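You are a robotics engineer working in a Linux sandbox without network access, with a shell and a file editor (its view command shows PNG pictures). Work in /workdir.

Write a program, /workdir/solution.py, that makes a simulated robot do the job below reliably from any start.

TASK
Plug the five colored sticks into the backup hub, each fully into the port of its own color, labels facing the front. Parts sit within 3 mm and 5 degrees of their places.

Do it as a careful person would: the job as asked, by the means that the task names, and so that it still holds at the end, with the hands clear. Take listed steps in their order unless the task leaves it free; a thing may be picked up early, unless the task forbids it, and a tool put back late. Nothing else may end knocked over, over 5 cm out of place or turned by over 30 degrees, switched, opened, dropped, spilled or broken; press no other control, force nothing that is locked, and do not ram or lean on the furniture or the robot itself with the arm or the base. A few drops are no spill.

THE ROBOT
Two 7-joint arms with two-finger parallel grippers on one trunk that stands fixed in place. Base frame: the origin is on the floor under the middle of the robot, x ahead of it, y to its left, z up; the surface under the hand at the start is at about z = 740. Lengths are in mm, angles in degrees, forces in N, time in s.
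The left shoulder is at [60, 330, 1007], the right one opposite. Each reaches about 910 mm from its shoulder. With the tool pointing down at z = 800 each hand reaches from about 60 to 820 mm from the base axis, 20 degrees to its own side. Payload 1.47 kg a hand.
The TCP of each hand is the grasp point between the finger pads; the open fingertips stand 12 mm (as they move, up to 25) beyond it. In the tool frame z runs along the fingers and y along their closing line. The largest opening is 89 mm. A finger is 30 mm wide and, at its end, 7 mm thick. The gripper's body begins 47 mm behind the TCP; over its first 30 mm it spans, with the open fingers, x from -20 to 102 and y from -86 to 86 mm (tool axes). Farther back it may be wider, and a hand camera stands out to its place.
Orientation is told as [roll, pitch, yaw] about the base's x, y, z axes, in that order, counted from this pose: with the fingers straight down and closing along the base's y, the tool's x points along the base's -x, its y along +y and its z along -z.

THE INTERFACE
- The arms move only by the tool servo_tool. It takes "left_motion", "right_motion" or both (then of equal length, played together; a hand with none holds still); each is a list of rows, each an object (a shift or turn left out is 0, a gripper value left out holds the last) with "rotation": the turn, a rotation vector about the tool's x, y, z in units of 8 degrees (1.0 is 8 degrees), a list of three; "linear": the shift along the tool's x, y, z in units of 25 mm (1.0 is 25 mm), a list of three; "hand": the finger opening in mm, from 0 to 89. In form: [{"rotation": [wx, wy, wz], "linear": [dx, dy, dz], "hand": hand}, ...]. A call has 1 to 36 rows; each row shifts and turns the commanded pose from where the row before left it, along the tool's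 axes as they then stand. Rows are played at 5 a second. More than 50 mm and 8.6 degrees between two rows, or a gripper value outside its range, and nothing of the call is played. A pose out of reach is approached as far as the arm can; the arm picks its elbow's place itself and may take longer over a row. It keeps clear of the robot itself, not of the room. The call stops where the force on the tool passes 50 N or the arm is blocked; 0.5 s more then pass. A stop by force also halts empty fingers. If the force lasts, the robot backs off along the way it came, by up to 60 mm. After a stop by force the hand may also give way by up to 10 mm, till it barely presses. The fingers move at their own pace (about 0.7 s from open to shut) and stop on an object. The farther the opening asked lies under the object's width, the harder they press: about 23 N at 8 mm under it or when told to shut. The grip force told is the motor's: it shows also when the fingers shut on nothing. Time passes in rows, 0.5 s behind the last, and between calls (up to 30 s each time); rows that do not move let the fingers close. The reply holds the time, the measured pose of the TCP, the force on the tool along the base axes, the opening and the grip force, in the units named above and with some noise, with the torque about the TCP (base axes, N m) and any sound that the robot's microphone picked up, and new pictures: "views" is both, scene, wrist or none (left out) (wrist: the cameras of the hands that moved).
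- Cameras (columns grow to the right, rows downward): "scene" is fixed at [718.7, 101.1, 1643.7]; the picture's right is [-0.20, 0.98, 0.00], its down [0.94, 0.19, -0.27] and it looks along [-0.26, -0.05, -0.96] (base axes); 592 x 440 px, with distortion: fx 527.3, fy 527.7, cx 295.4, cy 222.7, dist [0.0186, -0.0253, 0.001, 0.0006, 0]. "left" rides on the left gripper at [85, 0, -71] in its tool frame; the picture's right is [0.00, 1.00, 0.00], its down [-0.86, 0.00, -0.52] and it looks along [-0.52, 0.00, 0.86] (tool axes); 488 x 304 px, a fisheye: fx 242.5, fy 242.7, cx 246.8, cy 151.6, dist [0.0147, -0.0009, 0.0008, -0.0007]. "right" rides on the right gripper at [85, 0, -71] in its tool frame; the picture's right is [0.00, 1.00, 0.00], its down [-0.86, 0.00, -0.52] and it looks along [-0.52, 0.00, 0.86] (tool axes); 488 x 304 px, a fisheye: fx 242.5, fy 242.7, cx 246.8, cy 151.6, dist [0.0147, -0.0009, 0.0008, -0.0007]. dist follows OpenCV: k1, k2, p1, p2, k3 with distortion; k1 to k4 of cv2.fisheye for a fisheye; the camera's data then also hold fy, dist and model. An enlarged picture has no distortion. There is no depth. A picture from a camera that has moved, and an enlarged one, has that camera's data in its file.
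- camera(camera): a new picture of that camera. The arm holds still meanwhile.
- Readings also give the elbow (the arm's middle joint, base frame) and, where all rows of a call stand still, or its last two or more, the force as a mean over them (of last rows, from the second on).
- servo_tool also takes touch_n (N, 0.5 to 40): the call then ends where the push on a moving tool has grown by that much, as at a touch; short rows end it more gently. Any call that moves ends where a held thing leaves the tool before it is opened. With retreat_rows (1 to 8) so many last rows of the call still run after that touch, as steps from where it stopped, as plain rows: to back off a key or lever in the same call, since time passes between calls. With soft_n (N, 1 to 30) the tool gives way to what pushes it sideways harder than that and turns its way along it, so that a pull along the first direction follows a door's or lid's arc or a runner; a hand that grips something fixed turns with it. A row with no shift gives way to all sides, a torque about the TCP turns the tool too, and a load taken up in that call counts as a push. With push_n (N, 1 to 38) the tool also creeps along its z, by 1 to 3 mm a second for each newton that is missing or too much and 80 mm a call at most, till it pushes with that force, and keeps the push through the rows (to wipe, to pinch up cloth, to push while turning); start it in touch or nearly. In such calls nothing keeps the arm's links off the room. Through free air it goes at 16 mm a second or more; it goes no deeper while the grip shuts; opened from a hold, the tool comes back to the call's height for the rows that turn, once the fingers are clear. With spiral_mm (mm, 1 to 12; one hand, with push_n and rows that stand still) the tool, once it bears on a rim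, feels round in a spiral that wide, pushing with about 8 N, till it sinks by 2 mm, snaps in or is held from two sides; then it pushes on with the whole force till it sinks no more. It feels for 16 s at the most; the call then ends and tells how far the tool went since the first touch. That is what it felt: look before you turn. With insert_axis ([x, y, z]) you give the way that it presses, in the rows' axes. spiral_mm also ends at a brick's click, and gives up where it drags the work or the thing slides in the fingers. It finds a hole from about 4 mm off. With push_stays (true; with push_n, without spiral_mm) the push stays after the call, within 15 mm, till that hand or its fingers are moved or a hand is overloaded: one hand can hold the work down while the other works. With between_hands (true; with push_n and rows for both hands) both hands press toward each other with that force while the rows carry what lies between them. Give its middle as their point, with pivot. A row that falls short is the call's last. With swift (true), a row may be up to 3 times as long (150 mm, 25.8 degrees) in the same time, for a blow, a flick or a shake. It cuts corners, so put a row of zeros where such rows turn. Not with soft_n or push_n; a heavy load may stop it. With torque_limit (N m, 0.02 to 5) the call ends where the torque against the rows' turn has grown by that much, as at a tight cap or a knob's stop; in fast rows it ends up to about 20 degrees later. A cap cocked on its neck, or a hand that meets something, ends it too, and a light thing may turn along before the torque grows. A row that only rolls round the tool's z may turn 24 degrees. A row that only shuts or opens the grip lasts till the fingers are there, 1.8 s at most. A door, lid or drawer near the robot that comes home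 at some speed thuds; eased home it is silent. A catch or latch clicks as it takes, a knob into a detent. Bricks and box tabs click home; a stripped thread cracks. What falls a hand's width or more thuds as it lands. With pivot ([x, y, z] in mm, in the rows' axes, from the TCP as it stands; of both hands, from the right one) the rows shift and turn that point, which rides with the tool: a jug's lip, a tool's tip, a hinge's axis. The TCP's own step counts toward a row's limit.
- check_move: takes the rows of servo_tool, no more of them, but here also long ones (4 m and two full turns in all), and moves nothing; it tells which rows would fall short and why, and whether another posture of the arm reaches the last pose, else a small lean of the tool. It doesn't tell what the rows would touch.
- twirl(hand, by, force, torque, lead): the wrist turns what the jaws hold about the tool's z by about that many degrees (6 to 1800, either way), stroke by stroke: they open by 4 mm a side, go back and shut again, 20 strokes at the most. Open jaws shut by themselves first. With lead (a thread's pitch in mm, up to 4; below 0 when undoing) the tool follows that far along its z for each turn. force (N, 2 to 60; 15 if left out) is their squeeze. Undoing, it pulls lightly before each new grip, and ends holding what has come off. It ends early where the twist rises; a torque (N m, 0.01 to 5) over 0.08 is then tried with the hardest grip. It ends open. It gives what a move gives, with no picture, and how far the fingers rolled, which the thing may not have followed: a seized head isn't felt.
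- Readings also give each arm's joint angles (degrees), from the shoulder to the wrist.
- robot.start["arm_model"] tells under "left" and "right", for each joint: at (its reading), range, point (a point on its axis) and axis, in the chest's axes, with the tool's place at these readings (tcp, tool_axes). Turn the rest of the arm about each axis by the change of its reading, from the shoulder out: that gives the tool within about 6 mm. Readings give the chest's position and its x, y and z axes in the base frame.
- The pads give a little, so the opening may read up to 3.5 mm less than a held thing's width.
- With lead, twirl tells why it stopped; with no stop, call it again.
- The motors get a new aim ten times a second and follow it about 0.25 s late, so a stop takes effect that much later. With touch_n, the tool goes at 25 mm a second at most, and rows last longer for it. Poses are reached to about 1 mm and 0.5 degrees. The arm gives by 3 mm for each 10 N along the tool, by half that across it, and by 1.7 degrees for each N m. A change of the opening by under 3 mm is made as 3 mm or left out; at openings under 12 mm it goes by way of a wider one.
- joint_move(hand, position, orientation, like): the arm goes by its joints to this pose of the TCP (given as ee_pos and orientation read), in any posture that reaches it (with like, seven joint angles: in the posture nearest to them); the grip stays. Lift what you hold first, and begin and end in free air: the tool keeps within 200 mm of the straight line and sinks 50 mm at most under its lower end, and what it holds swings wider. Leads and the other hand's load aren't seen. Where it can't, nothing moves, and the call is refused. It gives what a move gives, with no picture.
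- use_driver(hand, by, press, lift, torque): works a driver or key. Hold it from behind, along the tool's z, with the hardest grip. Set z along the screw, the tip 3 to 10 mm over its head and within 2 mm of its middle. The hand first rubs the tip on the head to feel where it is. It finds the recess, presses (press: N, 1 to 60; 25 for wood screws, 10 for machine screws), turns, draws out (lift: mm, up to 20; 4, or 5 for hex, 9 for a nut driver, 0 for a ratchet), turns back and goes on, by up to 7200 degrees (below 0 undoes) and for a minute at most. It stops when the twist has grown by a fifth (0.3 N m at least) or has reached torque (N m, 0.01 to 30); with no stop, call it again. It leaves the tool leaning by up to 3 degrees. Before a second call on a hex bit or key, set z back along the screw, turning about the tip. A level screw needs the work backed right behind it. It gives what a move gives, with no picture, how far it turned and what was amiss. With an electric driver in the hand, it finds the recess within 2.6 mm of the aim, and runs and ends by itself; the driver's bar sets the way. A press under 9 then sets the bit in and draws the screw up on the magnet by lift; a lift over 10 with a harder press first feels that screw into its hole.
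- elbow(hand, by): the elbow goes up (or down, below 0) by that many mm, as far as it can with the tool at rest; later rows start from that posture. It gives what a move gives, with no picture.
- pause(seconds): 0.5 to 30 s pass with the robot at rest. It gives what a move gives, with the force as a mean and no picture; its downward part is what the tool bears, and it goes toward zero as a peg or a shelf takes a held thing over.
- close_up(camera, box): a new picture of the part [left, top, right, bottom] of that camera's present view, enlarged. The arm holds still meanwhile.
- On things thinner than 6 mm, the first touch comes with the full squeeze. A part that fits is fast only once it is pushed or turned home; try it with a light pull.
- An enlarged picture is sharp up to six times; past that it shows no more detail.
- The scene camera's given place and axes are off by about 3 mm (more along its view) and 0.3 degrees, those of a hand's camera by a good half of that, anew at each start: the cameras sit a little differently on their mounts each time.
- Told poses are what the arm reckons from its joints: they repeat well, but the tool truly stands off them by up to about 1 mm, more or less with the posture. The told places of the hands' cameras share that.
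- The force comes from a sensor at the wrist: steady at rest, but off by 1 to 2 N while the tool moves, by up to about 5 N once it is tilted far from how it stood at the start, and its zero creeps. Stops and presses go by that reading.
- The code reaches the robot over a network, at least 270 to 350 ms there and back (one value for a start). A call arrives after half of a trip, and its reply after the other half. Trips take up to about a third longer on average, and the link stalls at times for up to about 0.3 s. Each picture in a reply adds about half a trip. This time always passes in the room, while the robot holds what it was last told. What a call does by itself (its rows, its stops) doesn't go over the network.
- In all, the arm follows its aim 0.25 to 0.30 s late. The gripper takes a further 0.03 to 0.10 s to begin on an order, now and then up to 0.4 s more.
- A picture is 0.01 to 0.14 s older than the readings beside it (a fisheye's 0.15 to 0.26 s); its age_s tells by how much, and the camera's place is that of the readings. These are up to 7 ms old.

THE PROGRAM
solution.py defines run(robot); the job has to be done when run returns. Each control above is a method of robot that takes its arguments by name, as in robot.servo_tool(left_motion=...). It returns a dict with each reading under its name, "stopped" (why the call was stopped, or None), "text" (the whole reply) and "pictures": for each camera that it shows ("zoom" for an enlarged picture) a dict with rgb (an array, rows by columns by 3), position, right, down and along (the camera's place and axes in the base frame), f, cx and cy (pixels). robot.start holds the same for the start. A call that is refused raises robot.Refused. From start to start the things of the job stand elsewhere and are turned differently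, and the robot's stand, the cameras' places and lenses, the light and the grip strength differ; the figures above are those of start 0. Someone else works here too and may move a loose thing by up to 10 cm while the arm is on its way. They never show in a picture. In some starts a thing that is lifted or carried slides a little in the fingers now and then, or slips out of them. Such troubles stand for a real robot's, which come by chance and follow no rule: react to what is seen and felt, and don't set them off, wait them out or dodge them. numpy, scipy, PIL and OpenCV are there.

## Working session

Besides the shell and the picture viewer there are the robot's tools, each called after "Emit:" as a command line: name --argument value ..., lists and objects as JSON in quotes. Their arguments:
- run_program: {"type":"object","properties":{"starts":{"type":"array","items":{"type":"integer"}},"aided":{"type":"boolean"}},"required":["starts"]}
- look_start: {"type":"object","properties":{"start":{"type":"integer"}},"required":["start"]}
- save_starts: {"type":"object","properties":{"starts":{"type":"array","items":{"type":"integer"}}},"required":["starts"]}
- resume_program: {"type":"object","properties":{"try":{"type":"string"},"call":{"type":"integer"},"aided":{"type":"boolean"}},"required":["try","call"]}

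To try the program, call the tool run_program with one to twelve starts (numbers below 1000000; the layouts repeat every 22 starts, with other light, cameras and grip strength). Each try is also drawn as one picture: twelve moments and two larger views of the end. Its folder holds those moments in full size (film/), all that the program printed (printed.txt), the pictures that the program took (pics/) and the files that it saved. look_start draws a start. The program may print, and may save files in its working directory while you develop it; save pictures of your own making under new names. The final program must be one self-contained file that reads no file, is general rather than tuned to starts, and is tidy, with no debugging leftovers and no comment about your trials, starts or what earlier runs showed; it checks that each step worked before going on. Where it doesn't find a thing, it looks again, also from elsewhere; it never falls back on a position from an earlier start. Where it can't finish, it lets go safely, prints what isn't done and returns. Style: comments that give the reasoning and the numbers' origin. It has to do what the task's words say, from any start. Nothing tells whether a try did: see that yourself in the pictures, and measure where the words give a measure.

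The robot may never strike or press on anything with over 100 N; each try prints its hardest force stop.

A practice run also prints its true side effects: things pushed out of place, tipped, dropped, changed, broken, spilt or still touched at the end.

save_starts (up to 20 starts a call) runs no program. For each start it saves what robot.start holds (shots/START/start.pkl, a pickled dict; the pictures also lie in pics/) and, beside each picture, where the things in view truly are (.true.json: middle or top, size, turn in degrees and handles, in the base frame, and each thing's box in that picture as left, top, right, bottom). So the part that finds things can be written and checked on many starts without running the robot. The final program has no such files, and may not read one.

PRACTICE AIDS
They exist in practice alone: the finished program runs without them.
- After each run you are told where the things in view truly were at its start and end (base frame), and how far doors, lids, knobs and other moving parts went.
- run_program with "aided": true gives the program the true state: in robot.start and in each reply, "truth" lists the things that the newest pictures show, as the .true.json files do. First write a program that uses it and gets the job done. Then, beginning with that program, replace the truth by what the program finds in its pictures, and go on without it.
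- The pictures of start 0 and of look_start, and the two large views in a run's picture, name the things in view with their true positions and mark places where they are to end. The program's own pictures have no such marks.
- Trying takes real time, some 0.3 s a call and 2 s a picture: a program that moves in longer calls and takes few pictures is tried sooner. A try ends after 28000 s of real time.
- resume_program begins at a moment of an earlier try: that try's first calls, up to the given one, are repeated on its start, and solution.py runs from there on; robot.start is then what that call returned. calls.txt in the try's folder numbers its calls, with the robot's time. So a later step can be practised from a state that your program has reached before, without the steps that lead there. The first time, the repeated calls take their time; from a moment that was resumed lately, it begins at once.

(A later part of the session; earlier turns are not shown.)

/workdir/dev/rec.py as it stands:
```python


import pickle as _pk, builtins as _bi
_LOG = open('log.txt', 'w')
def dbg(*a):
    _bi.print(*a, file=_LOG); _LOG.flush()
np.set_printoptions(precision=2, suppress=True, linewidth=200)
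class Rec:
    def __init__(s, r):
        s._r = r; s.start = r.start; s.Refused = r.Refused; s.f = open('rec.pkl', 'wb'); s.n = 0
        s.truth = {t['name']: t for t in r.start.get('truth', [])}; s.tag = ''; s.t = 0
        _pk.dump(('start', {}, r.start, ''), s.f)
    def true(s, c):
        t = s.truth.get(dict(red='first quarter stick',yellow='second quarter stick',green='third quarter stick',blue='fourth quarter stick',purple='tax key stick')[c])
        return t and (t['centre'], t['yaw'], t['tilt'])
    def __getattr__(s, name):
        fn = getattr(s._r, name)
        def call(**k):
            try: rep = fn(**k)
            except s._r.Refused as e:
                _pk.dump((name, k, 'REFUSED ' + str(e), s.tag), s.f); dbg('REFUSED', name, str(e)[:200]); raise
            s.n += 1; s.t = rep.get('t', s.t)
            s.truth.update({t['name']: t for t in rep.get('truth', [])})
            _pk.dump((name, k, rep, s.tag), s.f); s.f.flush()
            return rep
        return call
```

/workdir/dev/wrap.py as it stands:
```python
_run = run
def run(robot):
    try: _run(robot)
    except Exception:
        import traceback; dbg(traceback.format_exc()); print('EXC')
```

Emit:
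run_program --starts '[2,3,4,5,6,7,9,10]' --aided true

```text
start 2: the program ran to its end; ended at 715 s after 358 calls; force stops 0; side effects: none; picture: runs/016_start2/film.png
truly, at the start (base frame, mm): first quarter stick middle [687.0, 96.0, 781.0], turned 1.0 degrees; second quarter stick middle [689.0, -72.0, 781.0], turned -179.0 degrees; third quarter stick middle [686.0, 180.0, 781.0], turned -179.0 degrees; fourth quarter stick middle [688.0, 12.0, 781.0], turned 1.0 degrees; tax key stick middle [687.0, 54.0, 781.0], turned -179.0 degrees; backup hub middle [540.0, 50.0, 758.0], turned 90.0 degrees; old black stick middle [686.0, 138.0, 781.0], turned 1.0 degrees; old white stick middle [688.0, -30.0, 781.0], turned 1.0 degrees; stick rack middle [687.0, 54.0, 752.0], turned 91.0 degrees
truly, at the end (base frame, mm): first quarter stick middle [534.0, -38.0, 794.0], turned -90.0 degrees; second quarter stick middle [534.0, 6.0, 794.0], turned -90.0 degrees; third quarter stick middle [534.0, 50.0, 794.0], turned -90.0 degrees; fourth quarter stick middle [534.0, 94.0, 794.0], turned -90.0 degrees; tax key stick middle [534.0, 138.0, 794.0], turned -90.0 degrees; backup hub middle [540.0, 50.0, 758.0], turned 90.0 degrees; old black stick middle [686.0, 138.0, 781.0], turned 1.0 degrees
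The red stick: it slipped out of the fingers
The red stick: it slipped out of the fingers
The red stick: it slipped out of the fingers
All five sticks sit home in their ports, with their labels to the front.

start 3: the program ran to its end; ended at 879 s after 435 calls; force stops 0; side effects: none; picture: runs/016_start3/film.png
truly, at the start (base frame, mm): first quarter stick middle [737.0, 96.0, 781.0], turned -3.0 degrees; second quarter stick middle [727.0, -72.0, 781.0], turned 177.0 degrees; third quarter stick middle [741.0, 180.0, 781.0], turned 177.0 degrees; fourth quarter stick middle [732.0, 12.0, 781.0], turned -3.0 degrees; tax key stick middle [734.0, 54.0, 781.0], turned 177.0 degrees; backup hub middle [590.0, 50.0, 758.0], turned 90.0 degrees; old white stick middle [730.0, -30.0, 781.0], turned -3.0 degrees; old black stick middle [739.0, 138.0, 781.0], turned -3.0 degrees; stick rack middle [734.0, 54.0, 752.0], turned 87.0 degrees
truly, at the end (base frame, mm): first quarter stick middle [584.0, -38.0, 793.0], turned -90.0 degrees; second quarter stick middle [437.0, -24.0, 746.0], turned -10.0 degrees; third quarter stick middle [584.0, 50.0, 794.0], turned -90.0 degrees; fourth quarter stick middle [584.0, 94.0, 794.0], turned -91.0 degrees; tax key stick middle [584.0, 138.0, 793.0], turned -90.0 degrees; backup hub middle [590.0, 50.0, 758.0], turned 90.0 degrees; old black stick middle [739.0, 137.0, 781.0], turned -3.0 degrees
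The yellow stick: it slipped out of the fingers
The yellow stick: it slipped out of the fingers
The yellow stick: it slipped out of the fingers
The yellow stick: the right hand did not get to its place
The green stick: the right hand did not get to its place
The green stick: it slipped out of the fingers
The green stick: the right hand did not get to its place
The yellow stick: the right hand did not get to its place
The last look: the right hand did not get to its place
The yellow stick: the right hand did not get to its place
The last look: the right hand did not get to its place
Not done: these sticks were not seen home in their ports: yellow

start 4: the program ran to its end; ended at 636 s after 320 calls; force stops 0; side effects: none; picture: runs/016_start4/film.png
truly, at the start (base frame, mm): first quarter stick middle [731.0, 90.0, 781.0], turned -1.0 degrees; second quarter stick middle [728.0, -78.0, 781.0], turned 179.0 degrees; third quarter stick middle [732.0, 174.0, 781.0], turned 179.0 degrees; fourth quarter stick middle [730.0, 6.0, 781.0], turned -1.0 degrees; tax key stick middle [730.0, 48.0, 781.0], turned 179.0 degrees; backup hub middle [590.0, 50.0, 758.0], turned 90.0 degrees; old black stick middle [732.0, 132.0, 781.0], turned -1.0 degrees
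truly, at the end (base frame, mm): first quarter stick middle [584.0, -38.0, 794.0], turned -90.0 degrees; second quarter stick middle [584.0, 6.0, 794.0], turned -90.0 degrees; third quarter stick middle [584.0, 50.0, 794.0], turned -90.0 degrees; fourth quarter stick middle [584.0, 94.0, 794.0], turned -90.0 degrees; tax key stick middle [584.0, 138.0, 794.0], turned -90.0 degrees; backup hub middle [590.0, 50.0, 758.0], turned 90.0 degrees; old black stick middle [732.0, 132.0, 781.0], turned -1.0 degrees
The red stick: it slipped out of the fingers
The red stick: it slipped out of the fingers
The red stick: it slipped out of the fingers
All five sticks sit home in their ports, with their labels to the front.

start 5: the program ran to its end; ended at 722 s after 368 calls; force stops 0; side effects: none; picture: runs/016_start5/film.png
truly, at the start (base frame, mm): first quarter stick middle [730.0, 142.0, 781.0], turned 0.0 degrees; second quarter stick middle [730.0, -26.0, 781.0], turned 180.0 degrees; third quarter stick middle [730.0, 226.0, 781.0], turned 180.0 degrees; fourth quarter stick middle [730.0, 58.0, 781.0], turned 0.0 degrees; tax key stick middle [730.0, 100.0, 781.0], turned 180.0 degrees; backup hub middle [590.0, 100.0, 758.0], turned 90.0 degrees; old white stick middle [730.0, 16.0, 781.0], turned 0.0 degrees; old black stick middle [730.0, 184.0, 781.0], turned 0.0 degrees
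truly, at the end (base frame, mm): first quarter stick middle [584.0, 12.0, 794.0], turned -90.0 degrees; second quarter stick middle [584.0, 56.0, 794.0], turned -90.0 degrees; third quarter stick middle [584.0, 100.0, 794.0], turned -89.0 degrees; fourth quarter stick middle [584.0, 144.0, 794.0], turned -90.0 degrees; tax key stick middle [585.0, 188.0, 794.0], turned -90.0 degrees; backup hub middle [590.0, 100.0, 758.0], turned 90.0 degrees; old black stick middle [730.0, 184.0, 781.0], turned 0.0 degrees
The red stick: it slipped out of the fingers
The red stick: the fingers did not shut on it
The red stick: it slipped out of the fingers
The green stick: it slipped out of the fingers
All five sticks sit home in their ports, with their labels to the front.

start 6: the program ran to its end; ended at 724 s after 365 calls; force stops 0; side effects: none; picture: runs/016_start6/film.png
truly, at the start (base frame, mm): first quarter stick middle [683.0, -8.0, 781.0], turned 4.0 degrees; second quarter stick middle [694.0, -175.0, 781.0], turned -176.0 degrees; third quarter stick middle [677.0, 76.0, 781.0], turned -176.0 degrees; fourth quarter stick middle [689.0, -91.0, 781.0], turned 4.0 degrees; tax key stick middle [686.0, -50.0, 781.0], turned -176.0 degrees; backup hub middle [540.0, -50.0, 758.0], turned 90.0 degrees; old black stick middle [680.0, 34.0, 781.0], turned 4.0 degrees; old white stick middle [691.0, -133.0, 781.0], turned 4.0 degrees
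truly, at the end (base frame, mm): first quarter stick middle [534.0, -138.0, 794.0], turned -90.0 degrees; second quarter stick middle [534.0, -94.0, 794.0], turned -90.0 degrees; third quarter stick middle [534.0, -50.0, 794.0], turned -90.0 degrees; fourth quarter stick middle [534.0, -6.0, 794.0], turned -90.0 degrees; tax key stick middle [534.0, 38.0, 793.0], turned -90.0 degrees; backup hub middle [540.0, -50.0, 758.0], turned 90.0 degrees; old white stick middle [691.0, -133.0, 781.0], turned 4.0 degrees
The red stick: it slipped out of the fingers
The red stick: it slipped out of the fingers
The red stick: it slipped out of the fingers
All five sticks sit home in their ports, with their labels to the front.

start 7: the program ran to its end; ended at 882 s after 453 calls; force stops 0; side effects: none; picture: runs/016_start7/film.png
truly, at the start (base frame, mm): first quarter stick middle [741.0, -63.0, 781.0], turned 0.0 degrees; second quarter stick middle [741.0, -231.0, 781.0], turned 180.0 degrees; third quarter stick middle [741.0, 21.0, 781.0], turned 180.0 degrees; fourth quarter stick middle [741.0, -147.0, 781.0], turned 0.0 degrees; tax key stick middle [741.0, -105.0, 781.0], turned 180.0 degrees; backup hub middle [590.0, -100.0, 758.0], turned 90.0 degrees
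truly, at the end (base frame, mm): first quarter stick middle [584.0, -188.0, 794.0], turned -91.0 degrees; second quarter stick middle [584.0, -144.0, 794.0], turned -89.0 degrees; third quarter stick middle [584.0, -100.0, 794.0], turned -89.0 degrees; fourth quarter stick middle [584.0, -56.0, 794.0], turned -90.0 degrees; tax key stick middle [584.0, -12.0, 794.0], turned -90.0 degrees; backup hub middle [590.0, -100.0, 758.0], turned 90.0 degrees; old white stick middle [741.0, -189.0, 781.0], turned 0.0 degrees
The red stick: it slipped out of the fingers
The red stick: no grip gets at it
The red stick: it slipped out of the fingers
The red stick: the left hand did not get to its place
The red stick: it slipped out of the fingers
All five sticks sit home in their ports, with their labels to the front.

start 9: the program ran to its end; ended at 739 s after 368 calls; force stops 0; side effects: none; picture: runs/016_start9/film.png
truly, at the start (base frame, mm): first quarter stick middle [730.0, -58.0, 781.0], turned 0.0 degrees; second quarter stick middle [730.0, -226.0, 781.0], turned 180.0 degrees; third quarter stick middle [730.0, 26.0, 781.0], turned 180.0 degrees; fourth quarter stick middle [730.0, -142.0, 781.0], turned 0.0 degrees; tax key stick middle [730.0, -100.0, 781.0], turned 180.0 degrees; backup hub middle [590.0, -100.0, 758.0], turned 90.0 degrees; old white stick middle [730.0, -184.0, 781.0], turned 0.0 degrees
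truly, at the end (base frame, mm): first quarter stick middle [584.0, -188.0, 793.0], turned -91.0 degrees; second quarter stick middle [584.0, -144.0, 794.0], turned -90.0 degrees; third quarter stick middle [584.0, -100.0, 793.0], turned -90.0 degrees; fourth quarter stick middle [584.0, -56.0, 793.0], turned -90.0 degrees; tax key stick middle [584.0, -12.0, 793.0], turned -90.0 degrees; backup hub middle [590.0, -100.0, 758.0], turned 90.0 degrees; old white stick middle [730.0, -184.0, 781.0], turned 0.0 degrees
The red stick: it slipped out of the fingers
The yellow stick: it slipped out of the fingers
The yellow stick: it slipped out of the fingers
All five sticks sit home in their ports, with their labels to the front.

start 10: the program ran to its end; ended at 691 s after 356 calls; force stops 0; side effects: none; picture: runs/016_start10/film.png
truly, at the start (base frame, mm): first quarter stick middle [680.0, 42.0, 781.0], turned 0.0 degrees; second quarter stick middle [680.0, -126.0, 781.0], turned 180.0 degrees; third quarter stick middle [680.0, 126.0, 781.0], turned 180.0 degrees; fourth quarter stick middle [680.0, -42.0, 781.0], turned 0.0 degrees; tax key stick middle [680.0, 0.0, 781.0], turned 180.0 degrees; backup hub middle [540.0, 0.0, 758.0], turned 90.0 degrees; old black stick middle [680.0, 84.0, 781.0], turned 0.0 degrees; old white stick middle [680.0, -84.0, 781.0], turned 0.0 degrees; stick rack middle [680.0, 0.0, 752.0], turned 90.0 degrees
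truly, at the end (base frame, mm): first quarter stick middle [534.0, -88.0, 794.0], turned -90.0 degrees; second quarter stick middle [534.0, -44.0, 794.0], turned -90.0 degrees; third quarter stick middle [534.0, 0.0, 794.0], turned -90.0 degrees; fourth quarter stick middle [534.0, 44.0, 794.0], turned -90.0 degrees; tax key stick middle [534.0, 88.0, 794.0], turned -90.0 degrees; old black stick middle [680.0, 84.0, 781.0], turned 0.0 degrees; old white stick middle [680.0, -84.0, 781.0], turned 0.0 degrees; backup hub middle [540.0, 0.0, 758.0], turned 90.0 degrees
The red stick: it slipped out of the fingers
The red stick: it slipped out of the fingers
The red stick: the fingers did not shut on it
The red stick: it slipped out of the fingers
All five sticks sit home in their ports, with their labels to the front.
```

```bash
cd /workdir/dev; python dig.py 016 | grep -v '^block\|^cal\|^mount\|^rack\|^tags\|^slots'| cut -c1-230; grep -v 'certain\|block\|pressed\|  cal \|assign\|located\|touch\|feel\|port\|fingers\|grip ' ../runs/016_start3/log.txt | cut -c1-150 | sed -n 8,45p
```

```text
016_start10 STOP left [547.6 -78.2 876.7] 0.0 []
016_start10 STOP right [441.5 -36.7 835. ] 0.0 []
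016_start10 STOP right [489.3 -88.5 862.9] 0.0 []
016_start2 STOP left [610.4  28.1 876.1] 0.0 []
016_start2 STOP left [455.7  13.  861.1] 0.0 []
016_start2 STOP left [330.7  28.4 827.3] 0.0 []
016_start3 STOP right [715.7 -66.6 876.9] 0.0 []
016_start3 STOP right [607.9 -15.1 876.2] 0.0 []
016_start3 STOP left [397.8  26.  832.7] 0.0 []
016_start3 STOP right [ 156.8 -215.1  873.8] 22.1 ['right hand out of reach, approached as far as the arm can: row 2 (row 2: joint 2, 4 at its end (1 is at the shoulder); short by 11.0 mm and 2.0 d
016_start3 STOP right [ 165.5 -218.7  880.1] 22.1 ['right hand out of reach, approached as far as the arm can: row 1 (row 1: joint 2, 4 at its end (1 is at the shoulder); short by 25.0 mm and 2.0 d
016_start3 STOP right [ 164.2 -218.9  884.1] 32.0 ["right hand out of reach, approached as far as the arm can: row 1 (row 1: the arm would meet the robot's body; short by 7.0 mm and 0.0 degrees)"]
016_start3 STOP right [626.1  42.3 889.2] 22.1 ['right hand out of reach, approached as far as the arm can: row 2 (row 2: joint 1 at its end (1 is at the shoulder); short by 26.0 mm and 0.0 degrees
016_start3 STOP right [626.1  39.6 904. ] 32.0 ['right hand out of reach, approached as far as the arm can: row 2 (row 2: joint 1 at its end (1 is at the shoulder); short by 15.0 mm and 0.0 degrees
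016_start3 STOP right [ 158.9 -218.   874.9] 32.0 ['right hand out of reach, approached as far as the arm can: row 2 (row 2: joint 2, 4 at its end (1 is at the shoulder); short by 5.0 mm and 1.0 de
016_start3 STOP right [575.2 -10.3 929.5] 32.0 ['right hand out of reach, approached as far as the arm can: row 4 (row 4: joint 1 at its end (1 is at the shoulder); short by 5.0 mm and 1.0 degrees)
016_start3 STOP right [ 159.1 -216.4  874. ] 32.0 ['right hand out of reach, approached as far as the arm can: row 2 (row 2: joint 2, 4 at its end (1 is at the shoulder); short by 7.0 mm and 1.0 de
016_start3 STOP right [577.1 -12.4 928.2] 32.0 ['right hand out of reach, approached as far as the arm can: row 4 (row 4: joint 1 at its end (1 is at the shoulder); short by 5.0 mm and 1.0 degrees)
016_start4 STOP left [584.  -29.7 857.2] 0.0 []
016_start4 STOP right [ 532.2 -116.   817.4] 0.0 []
016_start4 STOP left [584.6 -48.9 871.2] 0.0 []
016_start5 STOP left [632.6  56.1 875.6] 0.0 []
016_start5 REPLAN
016_start5 STOP right [586.6 -31.2 840. ] 0.0 []
016_start5 STOP left [719.  214.4 876.6] 0.0 []
016_start6 STOP right [608.9 -71.9 875.6] 0.0 []
016_start6 STOP right [ 487.8 -140.1  865.7] 0.0 []
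016_start6 STOP right [394.2  30.8 825.8] 0.0 []
016_start7 STOP right [702.3 -93.5 877.2] 0.0 []
016_start7 STOP right [679.3 -37.2 861.4] 0.0 []
016_start7 REPLAN
016_start7 REPLAN
016_start7 STOP left [ 560.3 -152.1  863.8] 11.9 ['left hand out of reach, approached as far as the arm can: row 15 (row 15: joint 1 at its end (1 is at the shoulder); short by 11.0 mm and 3.0 degr
016_start7 STOP left [ 561.  -150.8  882.8] 11.9 ['left hand out of reach, approached as far as the arm can: row 4 (row 4: joint 1 at its end (1 is at the shoulder); short by 6.0 mm and 0.0 degrees
016_start7 STOP left [452.  -55.5 855.9] 0.0 []
016_start9 STOP right [ 668.5 -108.7  876.6] 0.0 []
016_start9 STOP right [ 606.8 -156.9  853.7] 0.0 []
016_start9 STOP left [479.6 -56.5 853.5] 0.0 []
inspect d          n 128  min 0.14 (016_9) p5 0.37 med 0.77 p95 1.39 max 2.40 (016_2)
inspect dz         n 128  min -2.09 (016_2) p5 -0.67 med 0.11 p95 0.87 max 1.12 (016_7)
inspect rot        n 128  min 0.10 (016_2) p5 0.20 med 0.61 p95 2.40 max 177.91 (016_7)
cert n             n 209  min 64.00 (016_6) p5 88.00 med 112.00 p95 269.00 max 277.00 (016_4)
cert sup           n 209  min 0.14 (016_7) p5 0.51 med 0.77 p95 0.89 max 0.94 (016_9)
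cert col           n 209  min 0.12 (016_7) p5 0.40 med 0.82 p95 0.97 max 0.99 (016_3)
flip lead          n 209  min 0.00 (016_10) p5 4.00 med 22.00 p95 45.00 max 60.00 (016_2)
located dist hub   n  42  min 0.10 (016_2) p5 0.10 med 0.40 p95 1.60 max 2.10 (016_5)
located angle      n  63  min 0.00 (016_2) p5 0.00 med 0.10 p95 0.80 max 1.20 (016_5)
port marks         n  39  min 2.00 (016_10) p5 2.00 med 2.00 p95 2.00 max 2.00 (016_10)
port d             n  39  min 0.11 (016_9) p5 0.36 med 1.01 p95 1.79 max 2.19 (016_10)
port err           n  39  min 0.01 (016_3) p5 0.01 med 0.05 p95 0.08 max 0.08 (016_10)
port tint          n  39  min 0.67 (016_4) p5 0.69 med 0.80 p95 0.87 max 0.89 (016_9)
slide              n  40  min -1.10 (016_5) p5 -0.80 med -0.10 p95 0.70 max 1.40 (016_3)
slide sup          n  40  min 0.51 (016_10) p5 0.52 med 0.66 p95 0.87 max 0.89 (016_3)
snap force         n  39  min 20.00 (016_10) p5 20.00 med 20.00 p95 20.00 max 20.00 (016_10)
seat depth         n  39  min 10.20 (016_3) p5 10.89 med 11.30 p95 11.81 max 12.20 (016_5)
seat x             n  39  min -0.65 (016_4) p5 -0.34 med 0.26 p95 0.81 max 1.22 (016_4)
seat y             n  39  min -1.03 (016_7) p5 -0.62 med -0.22 p95 0.25 max 0.44 (016_4)
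snapped            n  39  min 1.00 (016_10) p5 1.00 med 1.00 p95 1.00 max 1.00 (016_10)
over z             n  39  min 0.03 (016_2) p5 0.07 med 0.44 p95 1.38 max 1.80 (016_5)
over xy            n  39  min 0.10 (016_2) p5 0.24 med 0.76 p95 1.58 max 1.76 (016_10)
located dist rack  n  21  min 0.10 (016_3) p5 0.10 med 0.10 p95 0.40 max 0.50 (016_4)
spiral             n   1  min 0.31 (016_5) p5 0.31 med 0.31 p95 0.31 max 0.31 (016_5)
plan yellow direct right w 12/22 tcp [ 0.  0. 16.] z [-0.21  0.   -0.98] span 595 t 121.4
    short right (np.float64(3.1687765174270845), np.float64(0.3569632424477003))
  inspect right yellow [727.37 -72.2  781.02] d [-0.26 -0.25 -0.49] [-0.12  0.13 -0.32] truth ([727.0, -72.0, 781.0], 177.0, 0)
FORCED 0 17 [715.7, -66.6, 876.9]
    STOP right [715.7 -66.6 876.9] 0.0 []
  search yellow [715.64 -66.58 764.  ] 4 [array([726., -68., 788.]), array([622.,   2., 788.]), array([739., 110., 785.])]
  identify yellow [726. -68. 788.] 4 [727.06 -72.37 781.14] [-0.    0.01  1.  ] truth ([727.0, -72.0, 781.0], 177.0, 0)
plan yellow direct right w 12/22 tcp [ 0.  0. 16.] z [-0.21  0.   -0.98] span 595 t 182.3
  inspect right yellow [726.77 -72.22 780.8 ] d [-0.28  0.13 -0.35] [0.43 0.12 0.96] truth ([727.0, -72.0, 781.0], 177.0, 0)
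FORCED 9 17 [607.9, -15.1, 876.2]
    STOP right [607.9 -15.1 876.2] 0.0 []
  search yellow [607.81 -15.43 764.  ] 4 [array([598.,  12., 790.]), array([699., 157., 767.]), array([694.,  78., 766.])]
  identify yellow [598.  12. 790.] 4 [596.51  10.85 785.36] [ 1.   -0.    0.01] truth ([597.0, 12.0, 786.0], 7.0, 90)
plan yellow pass left w 12/22 tcp [ 24.91   0.   -14.  ] z [-1.  0.  0.] span 559 t 251.5
  inspect left yellow [596.42  11.05 785.94] d [-0.1   0.19  0.57] [0.18 0.42 0.53] truth ([597.0, 12.0, 786.0], 7.0, 90)
FORCED 14 20 [397.8, 26.0, 832.7]
    STOP left [397.8  26.  832.7] 0.0 []
  search yellow [395.43  -1.01 764.  ] 4 [array([ 266., -160.,  760.]), array([267., 176., 761.]), array([261., -96., 758.])]
    STOP right [ 156.8 -215.1  873.8] 22.1 ['right hand out of reach, approached as far as the arm can: row 2 (row 2: joint 2, 4 at its end (1 is at t
MISHAP The yellow stick the right hand did not get to its place t 323.2
plan green direct left w 12/22 tcp [ 0.  0. 16.] z [-0.1   0.   -0.99] span 598 t 323.2
    STOP right [ 165.5 -218.7  880.1] 22.1 ['right hand out of reach, approached as far as the arm can: row 1 (row 1: joint 2, 4 at its end (1 is at t
MISHAP The green stick the right hand did not get to its place t 324.4
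    STOP right [ 164.2 -218.9  884.1] 32.0 ["right hand out of reach, approached as far as the arm can: row 1 (row 1: the arm would meet the robot's b
  search green [741.2  179.58 764.  ] 4 [array([742., 181., 803.]), array([625.,  57., 790.]), array([624.,  75., 813.])]
  identify green [742. 181. 803.] 4 [740.61 179.04 780.89] [ 0.   -0.01  1.  ] truth ([741.0, 180.0, 781.0], 177.0, 0)
plan green direct left w 12/22 tcp [ 0.  0. 16.] z [-0.1   0.   -0.99] span 597 t 357.6
  inspect left green [740.76 179.27 781.31] d [0.08 0.26 0.42] [-0.    0.39  0.33] truth ([741.0, 180.0, 781.0], 177.0, 0)
    STOP left [697.3 143.4 876.4] 0.0 ['stopped in row 6 (left hand): the held thing left the tool; the commanded pose is now the measured one']
  search green [697.39 143.47 764.  ] 4 [array([728., 149., 799.]), array([622.,  53., 788.]), array([734., 150., 786.])]
  identify green [728. 149. 799.] 4 [728.49 151.06 791.18] [ 0.01 -0.38  0.93] truth ([729.0, 152.0, 791.0], -173.0, 22)
plan green lift left w 20/30 tcp [  0.   -19.47   5.72] z [ 0.    0.5  -0.87] span 605 t 415.5
  inspect left green [728.16 150.2  789.76] d [-0.37 -0.47 -1.27] [ 3.99 -0.13  1.49] truth ([729.0, 152.0, 791.0], -173.0, 22)
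    short left (np.float64(3.028200785945342), np.float64(0.4120562305121264))
  search green [404.71  -0.5  764.  ] 4 [array([410.,  26., 755.]), array([412.,  21., 768.]), array([446.,  19., 819.])]
  identify green [410.  26. 755.] 4 [403.99  23.21 745.94] [-0.01 -1.    0.  ] truth ([405.0, 24.0, 746.0], -63.0, 90)
plan green pass left w 20/30 tcp [  0.   -21.69 -14.  ] z [ 0.  1. -0.] span 382 t 497.6
  inspect left green [404.19  23.06 745.64] d [ 0.2  -0.16 -0.26] [ 0.49 -0.02  0.02] truth ([405.0, 24.0, 746.0], -63.0, 90)
```

```bash
cd /workdir/dev; wc -l p*.py; cat mk.sh; cat p1_geo.py
```

```text
  389 p1_geo.py
  225 p2_stick.py
  249 p3_arm.py
  139 p4_plan.py
  583 p5_job.py
 1585 total
cd /workdir/dev
(cat p1_geo.py p2_stick.py p3_arm.py p4_plan.py p5_job.py; echo; echo "def dbg(*a):"; echo "    if VERBOSE[0]: print(*a)"; echo "VERBOSE=[0]") > m.py
cat p1_geo.py p2_stick.py p3_arm.py p4_plan.py p5_job.py rec.py wrap.py $1 > ../solution.py
"""Plug five colored sticks from a rack into the matching ports of the backup hub.

Lengths are in mm, angles in degrees, forces in N. Places are in the robot's base frame.
"""
from collections import namedtuple
from itertools import permutations, product

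import cv2
import numpy as np
from scipy.ndimage import gaussian_filter
from scipy.optimize import least_squares, linear_sum_assignment
from scipy.spatial.transform import Rotation

# ---------------------------------------------------------------------------------------
# The things' own measures
# ---------------------------------------------------------------------------------------
X, Y, Z = np.eye(3)
TABLE_Z = 740.0

# Hub frame: origin in the middle of its top, x toward the front, y along the row of ports.
# The front is the side from which the tags and the maker's name read; the tags lie there.
HUB_SIZE = np.array([100.0, 240.0, 36.0])
HUB_Z = TABLE_Z + HUB_SIZE[2]
PORTS = np.array([[-6.0, 44.0 * i, 0.0] for i in range(-2, 3)])
TAGS = PORTS + [34.0, 0.0, 0.0]
PORT_SIZE = (6.3, 14.0)     # along the middle of the thin bright frame
TAG_SIZE = (18.0, 32.0)

# Rack frame: origin in the middle of its top, y along the row of seven slots.
RACK_SIZE = np.array([70.0, 300.0, 24.0])
RACK_Z = TABLE_Z + RACK_SIZE[2]
SLOTS = np.array([[0.0, 42.0 * i, 0.0] for i in range(-3, 4)])

# Stick frame: origin in the middle of the body, y out of the label, z away from the plug.
BODY = np.array([10.0, 6.0, 22.5])      # half sizes
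ROUNDING = np.array([2.4, 2.4, 3.2])    # radius of the body's edges along x, y and z
PLUG = np.array([6.0, 2.25, 6.0])       # half sizes
TIP = np.array([0.0, 0.0, -BODY[2] - 2 * PLUG[2]])
Paper = namedtuple("Paper", "middle half face")
LABEL = Paper(np.array([0.0, 6.25, 2.7]), np.array([7.35, 0.0, 12.0]), Y)
STRIP = Paper(np.array([0.0, 2.0, 22.75]), np.array([6.1, 1.6, 0.0]), Z)    # on the top
HOME_DEPTH = 11.5                       # how deep the plug sits in a port or a slot

# Hue of each stick's plastic and tag, and the saturation under which that hue counts for
# nothing: the rack is a pale yellow, the table a pale green and the hub a pale blue.
COLORS = {"red": (-2.0, 0.08), "yellow": (49.0, 0.14), "green": (135.0, 0.13),
          "blue": (218.0, 0.14), "purple": (270.0, 0.06)}


# ---------------------------------------------------------------------------------------
# Geometry
# ---------------------------------------------------------------------------------------
class Pose(namedtuple("Pose", "p R")):
    """A place p and axes R (as columns)."""

    def at(self, points):
        """Points of this frame, told in the outer one."""
        return np.asarray(points, float) @ self.R.T + self.p

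    def local(self, points):
        """Points of the outer frame, told in this one."""
        return (np.asarray(points, float) - self.p) @ self.R

    def inverse(self):
        return Pose(-self.p @ self.R, self.R.T)

    def shifted(self, by):
        return Pose(self.p + by, self.R)

    def __mul__(self, other):
        return Pose(self.at(other.p), self.R @ other.R)


Box = namedtuple("Box", "pose half")
TABLE = Box(Pose(np.array([600.0, 0.0, TABLE_Z - 50.0]), np.eye(3)), np.array([900.0, 900.0, 50.0]))
ROOMY = 60.0    # gaps wider than this are all alike


def turn(vector):
    """The rotation matrix of a rotation vector."""
    return Rotation.from_rotvec(vector, degrees=True).as_matrix()


def turn_between(a, b):
    """The rotation vector, in the axes a, that leads to the axes b."""
    return Rotation.from_matrix(a.T @ b).as_rotvec(degrees=True)


def norm(v):
    return np.linalg.norm(v, axis=-1)


def unit(v):
    return v / np.maximum(norm(v), 1e-9)[..., None]


def wrap(angle):
    return (angle + 180.0) % 360.0 - 180.0


def angle_between(a, b):
    return np.degrees(np.arccos(np.clip(np.sum(unit(a) * unit(b), axis=-1), -1.0, 1.0)))


def heading(v):
    return np.degrees(np.arctan2(v[1], v[0]))


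def level_pose(x, y, z, yaw):
    return Pose(np.array([x, y, z], float), turn(Z * yaw))


def box_in(pose, middle, half):
    return Box(Pose(pose.at(middle), pose.R), np.asarray(half, float))


def block_under(top, size):
    """The box of the hub or the rack, given the frame on its top."""
    return box_in(top, [0.0, 0.0, -size[2] / 2], size / 2)


def stick_boxes(stick):
    return [Box(stick, BODY), box_in(stick, TIP + Z * PLUG[2], PLUG)]


def box_distance(box, points):
    """Distance of points from a box, below 0 inside."""
    d = np.abs(box.pose.local(points)) - box.half
    return norm(np.maximum(d, 0.0)) + np.minimum(d.max(axis=-1), 0.0)


def stacked(boxes):
    """Middles, axes and half sizes of boxes, as arrays."""
    return (np.array([box.pose.p for box in boxes]), np.array([box.pose.R for box in boxes]),
            np.array([box.half for box in boxes]))


def hidden(eye, points, boxes):
    """Which of the points (n, 3) lie in or behind one of the boxes, seen from the eye."""
    if not boxes:
        return np.zeros(len(points), bool)
    middles, axes, halves = stacked(boxes)
    start, halves = (eye - middles)[:, None] @ axes, halves[:, None]
    rays = (points - eye) @ axes
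    rays[np.abs(rays) < 1e-9] = 1e-9
    a, b = (-halves - start) / rays, (halves - start) / rays
    enters, leaves = np.minimum(a, b).max(axis=-1), np.maximum(a, b).min(axis=-1)
    return np.any((0.0 < enters) & (enters < np.minimum(leaves, 1.0)), axis=0)


def clearance(boxes, others):
    """The narrowest gap between two sets of boxes, by separating axes; 0 or less if they meet."""
    (p, a, a_half), (q, b, b_half) = stacked(boxes), stacked(others)
    # Pairs whose enclosing balls are far apart need no closer look.
    i, j = np.nonzero(norm(p[:, None] - q) - norm(a_half)[:, None] - norm(b_half) < ROOMY)
    if not len(i):
        return ROOMY
    a_rows, b_rows = a[i].transpose(0, 2, 1), b[j].transpose(0, 2, 1)
    crossed = unit(np.cross(a_rows[:, :, None], b_rows[:, None]).reshape(-1, 9, 3))
    axes = np.concatenate([a_rows, b_rows, crossed], axis=1)
    gaps = (np.abs(axes @ (q[j] - p[i])[..., None]) - np.abs(axes @ a[i]) @ a_half[i][..., None]
            - np.abs(axes @ b[j]) @ b_half[j][..., None])
    return min(ROOMY, gaps.max(axis=1).min())


def between(a, b, share):
    """The pose that lies that share of the way from a to b."""
    return Pose(a.p + (b.p - a.p) * share, a.R @ turn(turn_between(a.R, b.R) * share))


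def apart(a, b):
    """The distance and the angle between two poses."""
    return norm(a.p - b.p), norm(turn_between(a.R, b.R))


# ---------------------------------------------------------------------------------------
# Pictures
# ---------------------------------------------------------------------------------------
def told_camera(picture):
    axes = np.column_stack([picture[k] for k in ("right", "down", "along")])
    return Pose(np.asarray(picture["position"], float), axes)


class View:
    """A picture, the pose of its camera, and the parts of the hand that carries that camera."""

    def __init__(self, picture, pose, blockers=()):
        self.picture, self.pose, self.eye, self.blockers = picture, pose, pose.p, list(blockers)
        self.rgb = np.asarray(picture["rgb"], np.float32)

    def project(self, points):
        pic = self.picture
        x, y, z = np.moveaxis(self.pose.local(points), -1, 0)
        k = pic.get("dist")
        if pic.get("model") == "fisheye":
            r = np.maximum(np.hypot(x, y), 1e-9)
            t = np.minimum(np.arctan2(r, z), 1.6)
            s = t * np.polyval([k[3], k[2], k[1], k[0], 1.0], t * t) / r
            u, v = x * s, y * s
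        else:
            u, v = x / np.maximum(z, 1e-3), y / np.maximum(z, 1e-3)
            if k is not None:
                r2 = np.minimum(u * u + v * v, 1.5)
                s = np.polyval([k[4], k[1], k[0], 1.0], r2)
                u, v = (u * s + 2 * k[2] * u * v + k[3] * (r2 + 2 * u * u),
                        v * s + 2 * k[3] * u * v + k[2] * (r2 + 2 * v * v))
        return np.stack([pic["cx"] + pic["f"] * u,
                         pic["cy"] + pic.get("fy", pic["f"]) * v], axis=-1)

    def shows(self, points, margin=1.0):
        uv = self.project(points)
        size = np.array(self.rgb.shape[1::-1]) - 1
        return np.all((uv >= margin) & (uv <= size - margin), axis=-1)

    def sees(self, points, blockers):
        return self.shows(points, 3) & ~hidden(self.eye, points, blockers + self.blockers)

    def colors(self, points):
        """The colors seen at points (an array of shape (3), (n, 3) or (n, m, 3))."""
        if not np.size(points):
            return np.zeros(np.shape(points))
        uv = np.clip(self.project(points), -9, 9999).astype(np.float32)
        grid = uv if uv.ndim == 3 else uv.reshape(1, -1, 2)
        rgb = cv2.remap(self.rgb, grid, None, cv2.INTER_LINEAR, borderMode=cv2.BORDER_REPLICATE)
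        return rgb.reshape(np.shape(points))


def plane_grid(frame, half, step):
    """Points on a frame's x-y plane; rows run along x, columns along y."""
    xs, ys = (step * np.arange(-round(h / step), round(h / step) + 1) for h in half)
    x, y = np.meshgrid(xs, ys, indexing="ij")
    return frame.at(np.stack([x, y, np.zeros_like(x)], axis=-1))


def edge_field(rgb, blur):
    """Each pixel's edge as (cos 2a, sin 2a) of its normal, weighted 0 to 1 by contrast.

    The doubled angle makes light-on-dark and dark-on-light alike: glare turns a black
    port white. The square root evens out sun and shade.
    """
    image = cv2.GaussianBlur(np.sqrt(rgb + 8.0), (0, 0), blur)
    gx, gy = np.gradient(image, axis=(0, 1))
    field = np.stack([(gx * gx - gy * gy).sum(axis=-1), 2 * (gx * gy).sum(axis=-1)], axis=-1)
    power = np.maximum(norm(field), 1e-9)
    contrast = np.sqrt(power) * blur
    return (field / power[..., None] * (contrast / (contrast + 0.15))[..., None]).astype(np.float32)


def peak(score):
    """Row and column of a score map's top, refined by parabolas."""
    index = np.array(np.unravel_index(np.argmax(score), score.shape))
    result = index.astype(float)
    for axis, step in enumerate(np.eye(2, dtype=int)):
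        if 0 < index[axis] < score.shape[axis] - 1:
            a, b, c = (score[tuple(index + k * step)] for k in (-1, 0, 1))
            result[axis] += 0.5 * (a - c) / min(a - 2 * b + c, -1e-9)
    return result


def outline(middle, size, step):
    """Points along a rectangle's sides, and whether each one's normal runs along x."""
    points, along_x = [], []
    for axis, sign in product((0, 1), (-1, 1)):
        count = max(2, round(size[1 - axis] / step))
        side = np.zeros((count, 3))
        side[:, axis] = sign * size[axis] / 2
        side[:, 1 - axis] = ((np.arange(count) + 0.5) / count - 0.5) * size[1 - axis]
        points.append(side + middle)
        along_x += [axis == 0] * count
    return np.vstack(points), np.array(along_x)


# ---------------------------------------------------------------------------------------
# Finding the hub and the rack
# ---------------------------------------------------------------------------------------
HUB_PRINT = ([((0, 0, 0), HUB_SIZE)] + [(t, TAG_SIZE) for t in TAGS]
             + [(p, PORT_SIZE) for p in PORTS])
RACK_PRINT = [((0, 0, 0), RACK_SIZE)]


def match_print(view, rectangles, near, reach, yaws, step):
    """Look for a level pattern of rectangles within `reach` of the frame `near`.

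    Returns the best frame and the share of the pattern that meets an edge there.
    """
    parts = [outline(middle, size, step / 2) for middle, size in rectangles]
    points = np.vstack([p for p, _ in parts])
    normals = np.where(np.concatenate([a for _, a in parts]), 0.0, 90.0)
    radius = int(norm(points).max() / step) + 2
    grid = plane_grid(near, np.asarray(reach) + radius * step, step)
    field = edge_field(view.colors(grid), 1.0) * view.shows(grid, 3)[..., None]
    best = (None, -1.0)
    for yaw in yaws:
        template = np.zeros((2 * radius + 1, 2 * radius + 1, 2), np.float32)
        cells = np.rint(points @ turn(Z * yaw).T / step).astype(int) + radius
        doubled = np.radians(2 * (normals + yaw))
        np.add.at(template, (cells[:, 0], cells[:, 1]),
                  np.column_stack([np.cos(doubled), np.sin(doubled)]) / len(points))
        score = cv2.matchTemplate(field, template, cv2.TM_CCORR)
        if score.max() > best[1]:
            x, y = (peak(score) - (np.array(score.shape) - 1) / 2) * step
            best = (near * level_pose(x, y, 0.0, yaw), float(score.max()))
    return best


def find_print(view, rectangles, near, reach, swing):
    """A coarse search up to `swing` degrees either way, then a fine one."""
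    yaws = np.arange(-swing, swing + 0.1, 2.5)
    frame, _ = match_print(view, rectangles, near, reach, yaws, 2.0)
    return match_print(view, rectangles, frame, (5, 5), np.arange(-2, 2.1, 0.4), 1.0)


def locate_rectangle(view, frame, size, reach):
    """The middle of a printed rectangle near the frame's origin; None unless all sides show."""
    step = 0.25
    span = np.array(size) / 2 + reach + 1
    grid = plane_grid(frame, span, step)
    pixel = norm(frame.p - view.eye) / view.picture["f"]
    blur = max(0.45, 0.6 * pixel) / step
    field = edge_field(view.colors(grid), blur)[..., 0] * view.shows(grid, 2)
    a, b = (int(round(s / 2 / step)) for s in size)
    across = cv2.blur(field, (2 * b + 1, 1))
    along = cv2.blur(-field, (1, 2 * a + 1))
    n = int(reach / step)
    r, c = np.array(field.shape) // 2
    sides = np.array([m[r + dr - n:r + dr + n + 1, c + dc - n:c + dc + n + 1] for m, dr, dc in
                      ((across, -a, 0), (across, a, 0), (along, 0, -b), (along, 0, b))])
    # The blur merges the two flanks of a port's frame into one peak on its middle line.
    sides = np.array([cv2.GaussianBlur(s, (0, 0), 0.6 / step) for s in sides])
    top = peak(sides.sum(axis=0))
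    row, column = np.rint(top).astype(int)
    if sides[:, row, column].min() < 0.18 or np.abs(top - n).max() > n - 1:
        return None
    return frame.at([*((top - n) * step), 0.0])


def sees_mark(view, hub, middle, size, blockers):
    rim = outline(middle, np.add(size, 3.0), 4.0)[0]
    return view.sees(hub.at(rim + Z), blockers).all()


def hub_marks(view, hub, reach, blockers):
    """Ports and tags seen whole, as (place on the hub, direction in the camera's axes)."""
    marks = []
    for middle, size in HUB_PRINT[1:]:
        if sees_mark(view, hub, middle, size, blockers):
            found = locate_rectangle(view, Pose(hub.at(middle), hub.R), size, reach)
            if found is not None:
                marks.append((middle, unit(view.pose.local(found))))
    return marks


def mark_errors(camera, hub, marks):
    """How far, on the hub's top, each mark is seen from where it should be."""
    places, directions = (np.array(column) for column in zip(*marks))
    rays = directions @ camera.R.T
    seen = camera.p + rays * ((HUB_Z - camera.p[2]) / rays[:, 2])[:, None]
    return (seen - hub.at(places))[:, :2]


def moved_level(frame, change):
    return frame * level_pose(change[0], change[1], 0.0, change[2])


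def fit_hub(view, hub, marks):
    """The hub's pose that explains the marks; the weak pull keeps a short row from swinging."""
    def errors(change):
        found = mark_errors(view.pose, moved_level(hub, change), marks).ravel()
        return np.append(found, 0.1 * change[2])
    return moved_level(hub, least_squares(errors, np.zeros(3), loss="soft_l1", f_scale=0.3).x)


def fit_mount(sightings, hub):
    """A hand camera's mounting error and the hub's pose, from (view, marks) pairs.

    The print's known size gives the camera's height; seen from three sides, it gives the rest.
    Returns also the typical error that remains.
    """
    spread = np.array([2.5, 2.5, 4.0, 0.2, 0.2, 0.2])   # about what the mounts are said to be off

    def mount(x):
        return Pose(x[:3], turn(x[3:6]))

    def errors(x):
        found = [mark_errors(view.pose * mount(x), moved_level(hub, x[6:]), marks).ravel() / 0.25
                 for view, marks in sightings]
        return np.concatenate(found + [x[:6] / spread])
    fit = least_squares(errors, np.zeros(9), loss="soft_l1", f_scale=1.5)
    return mount(fit.x), moved_level(hub, fit.x[6:]), 0.25 * np.median(np.abs(fit.fun[:-6]))
```

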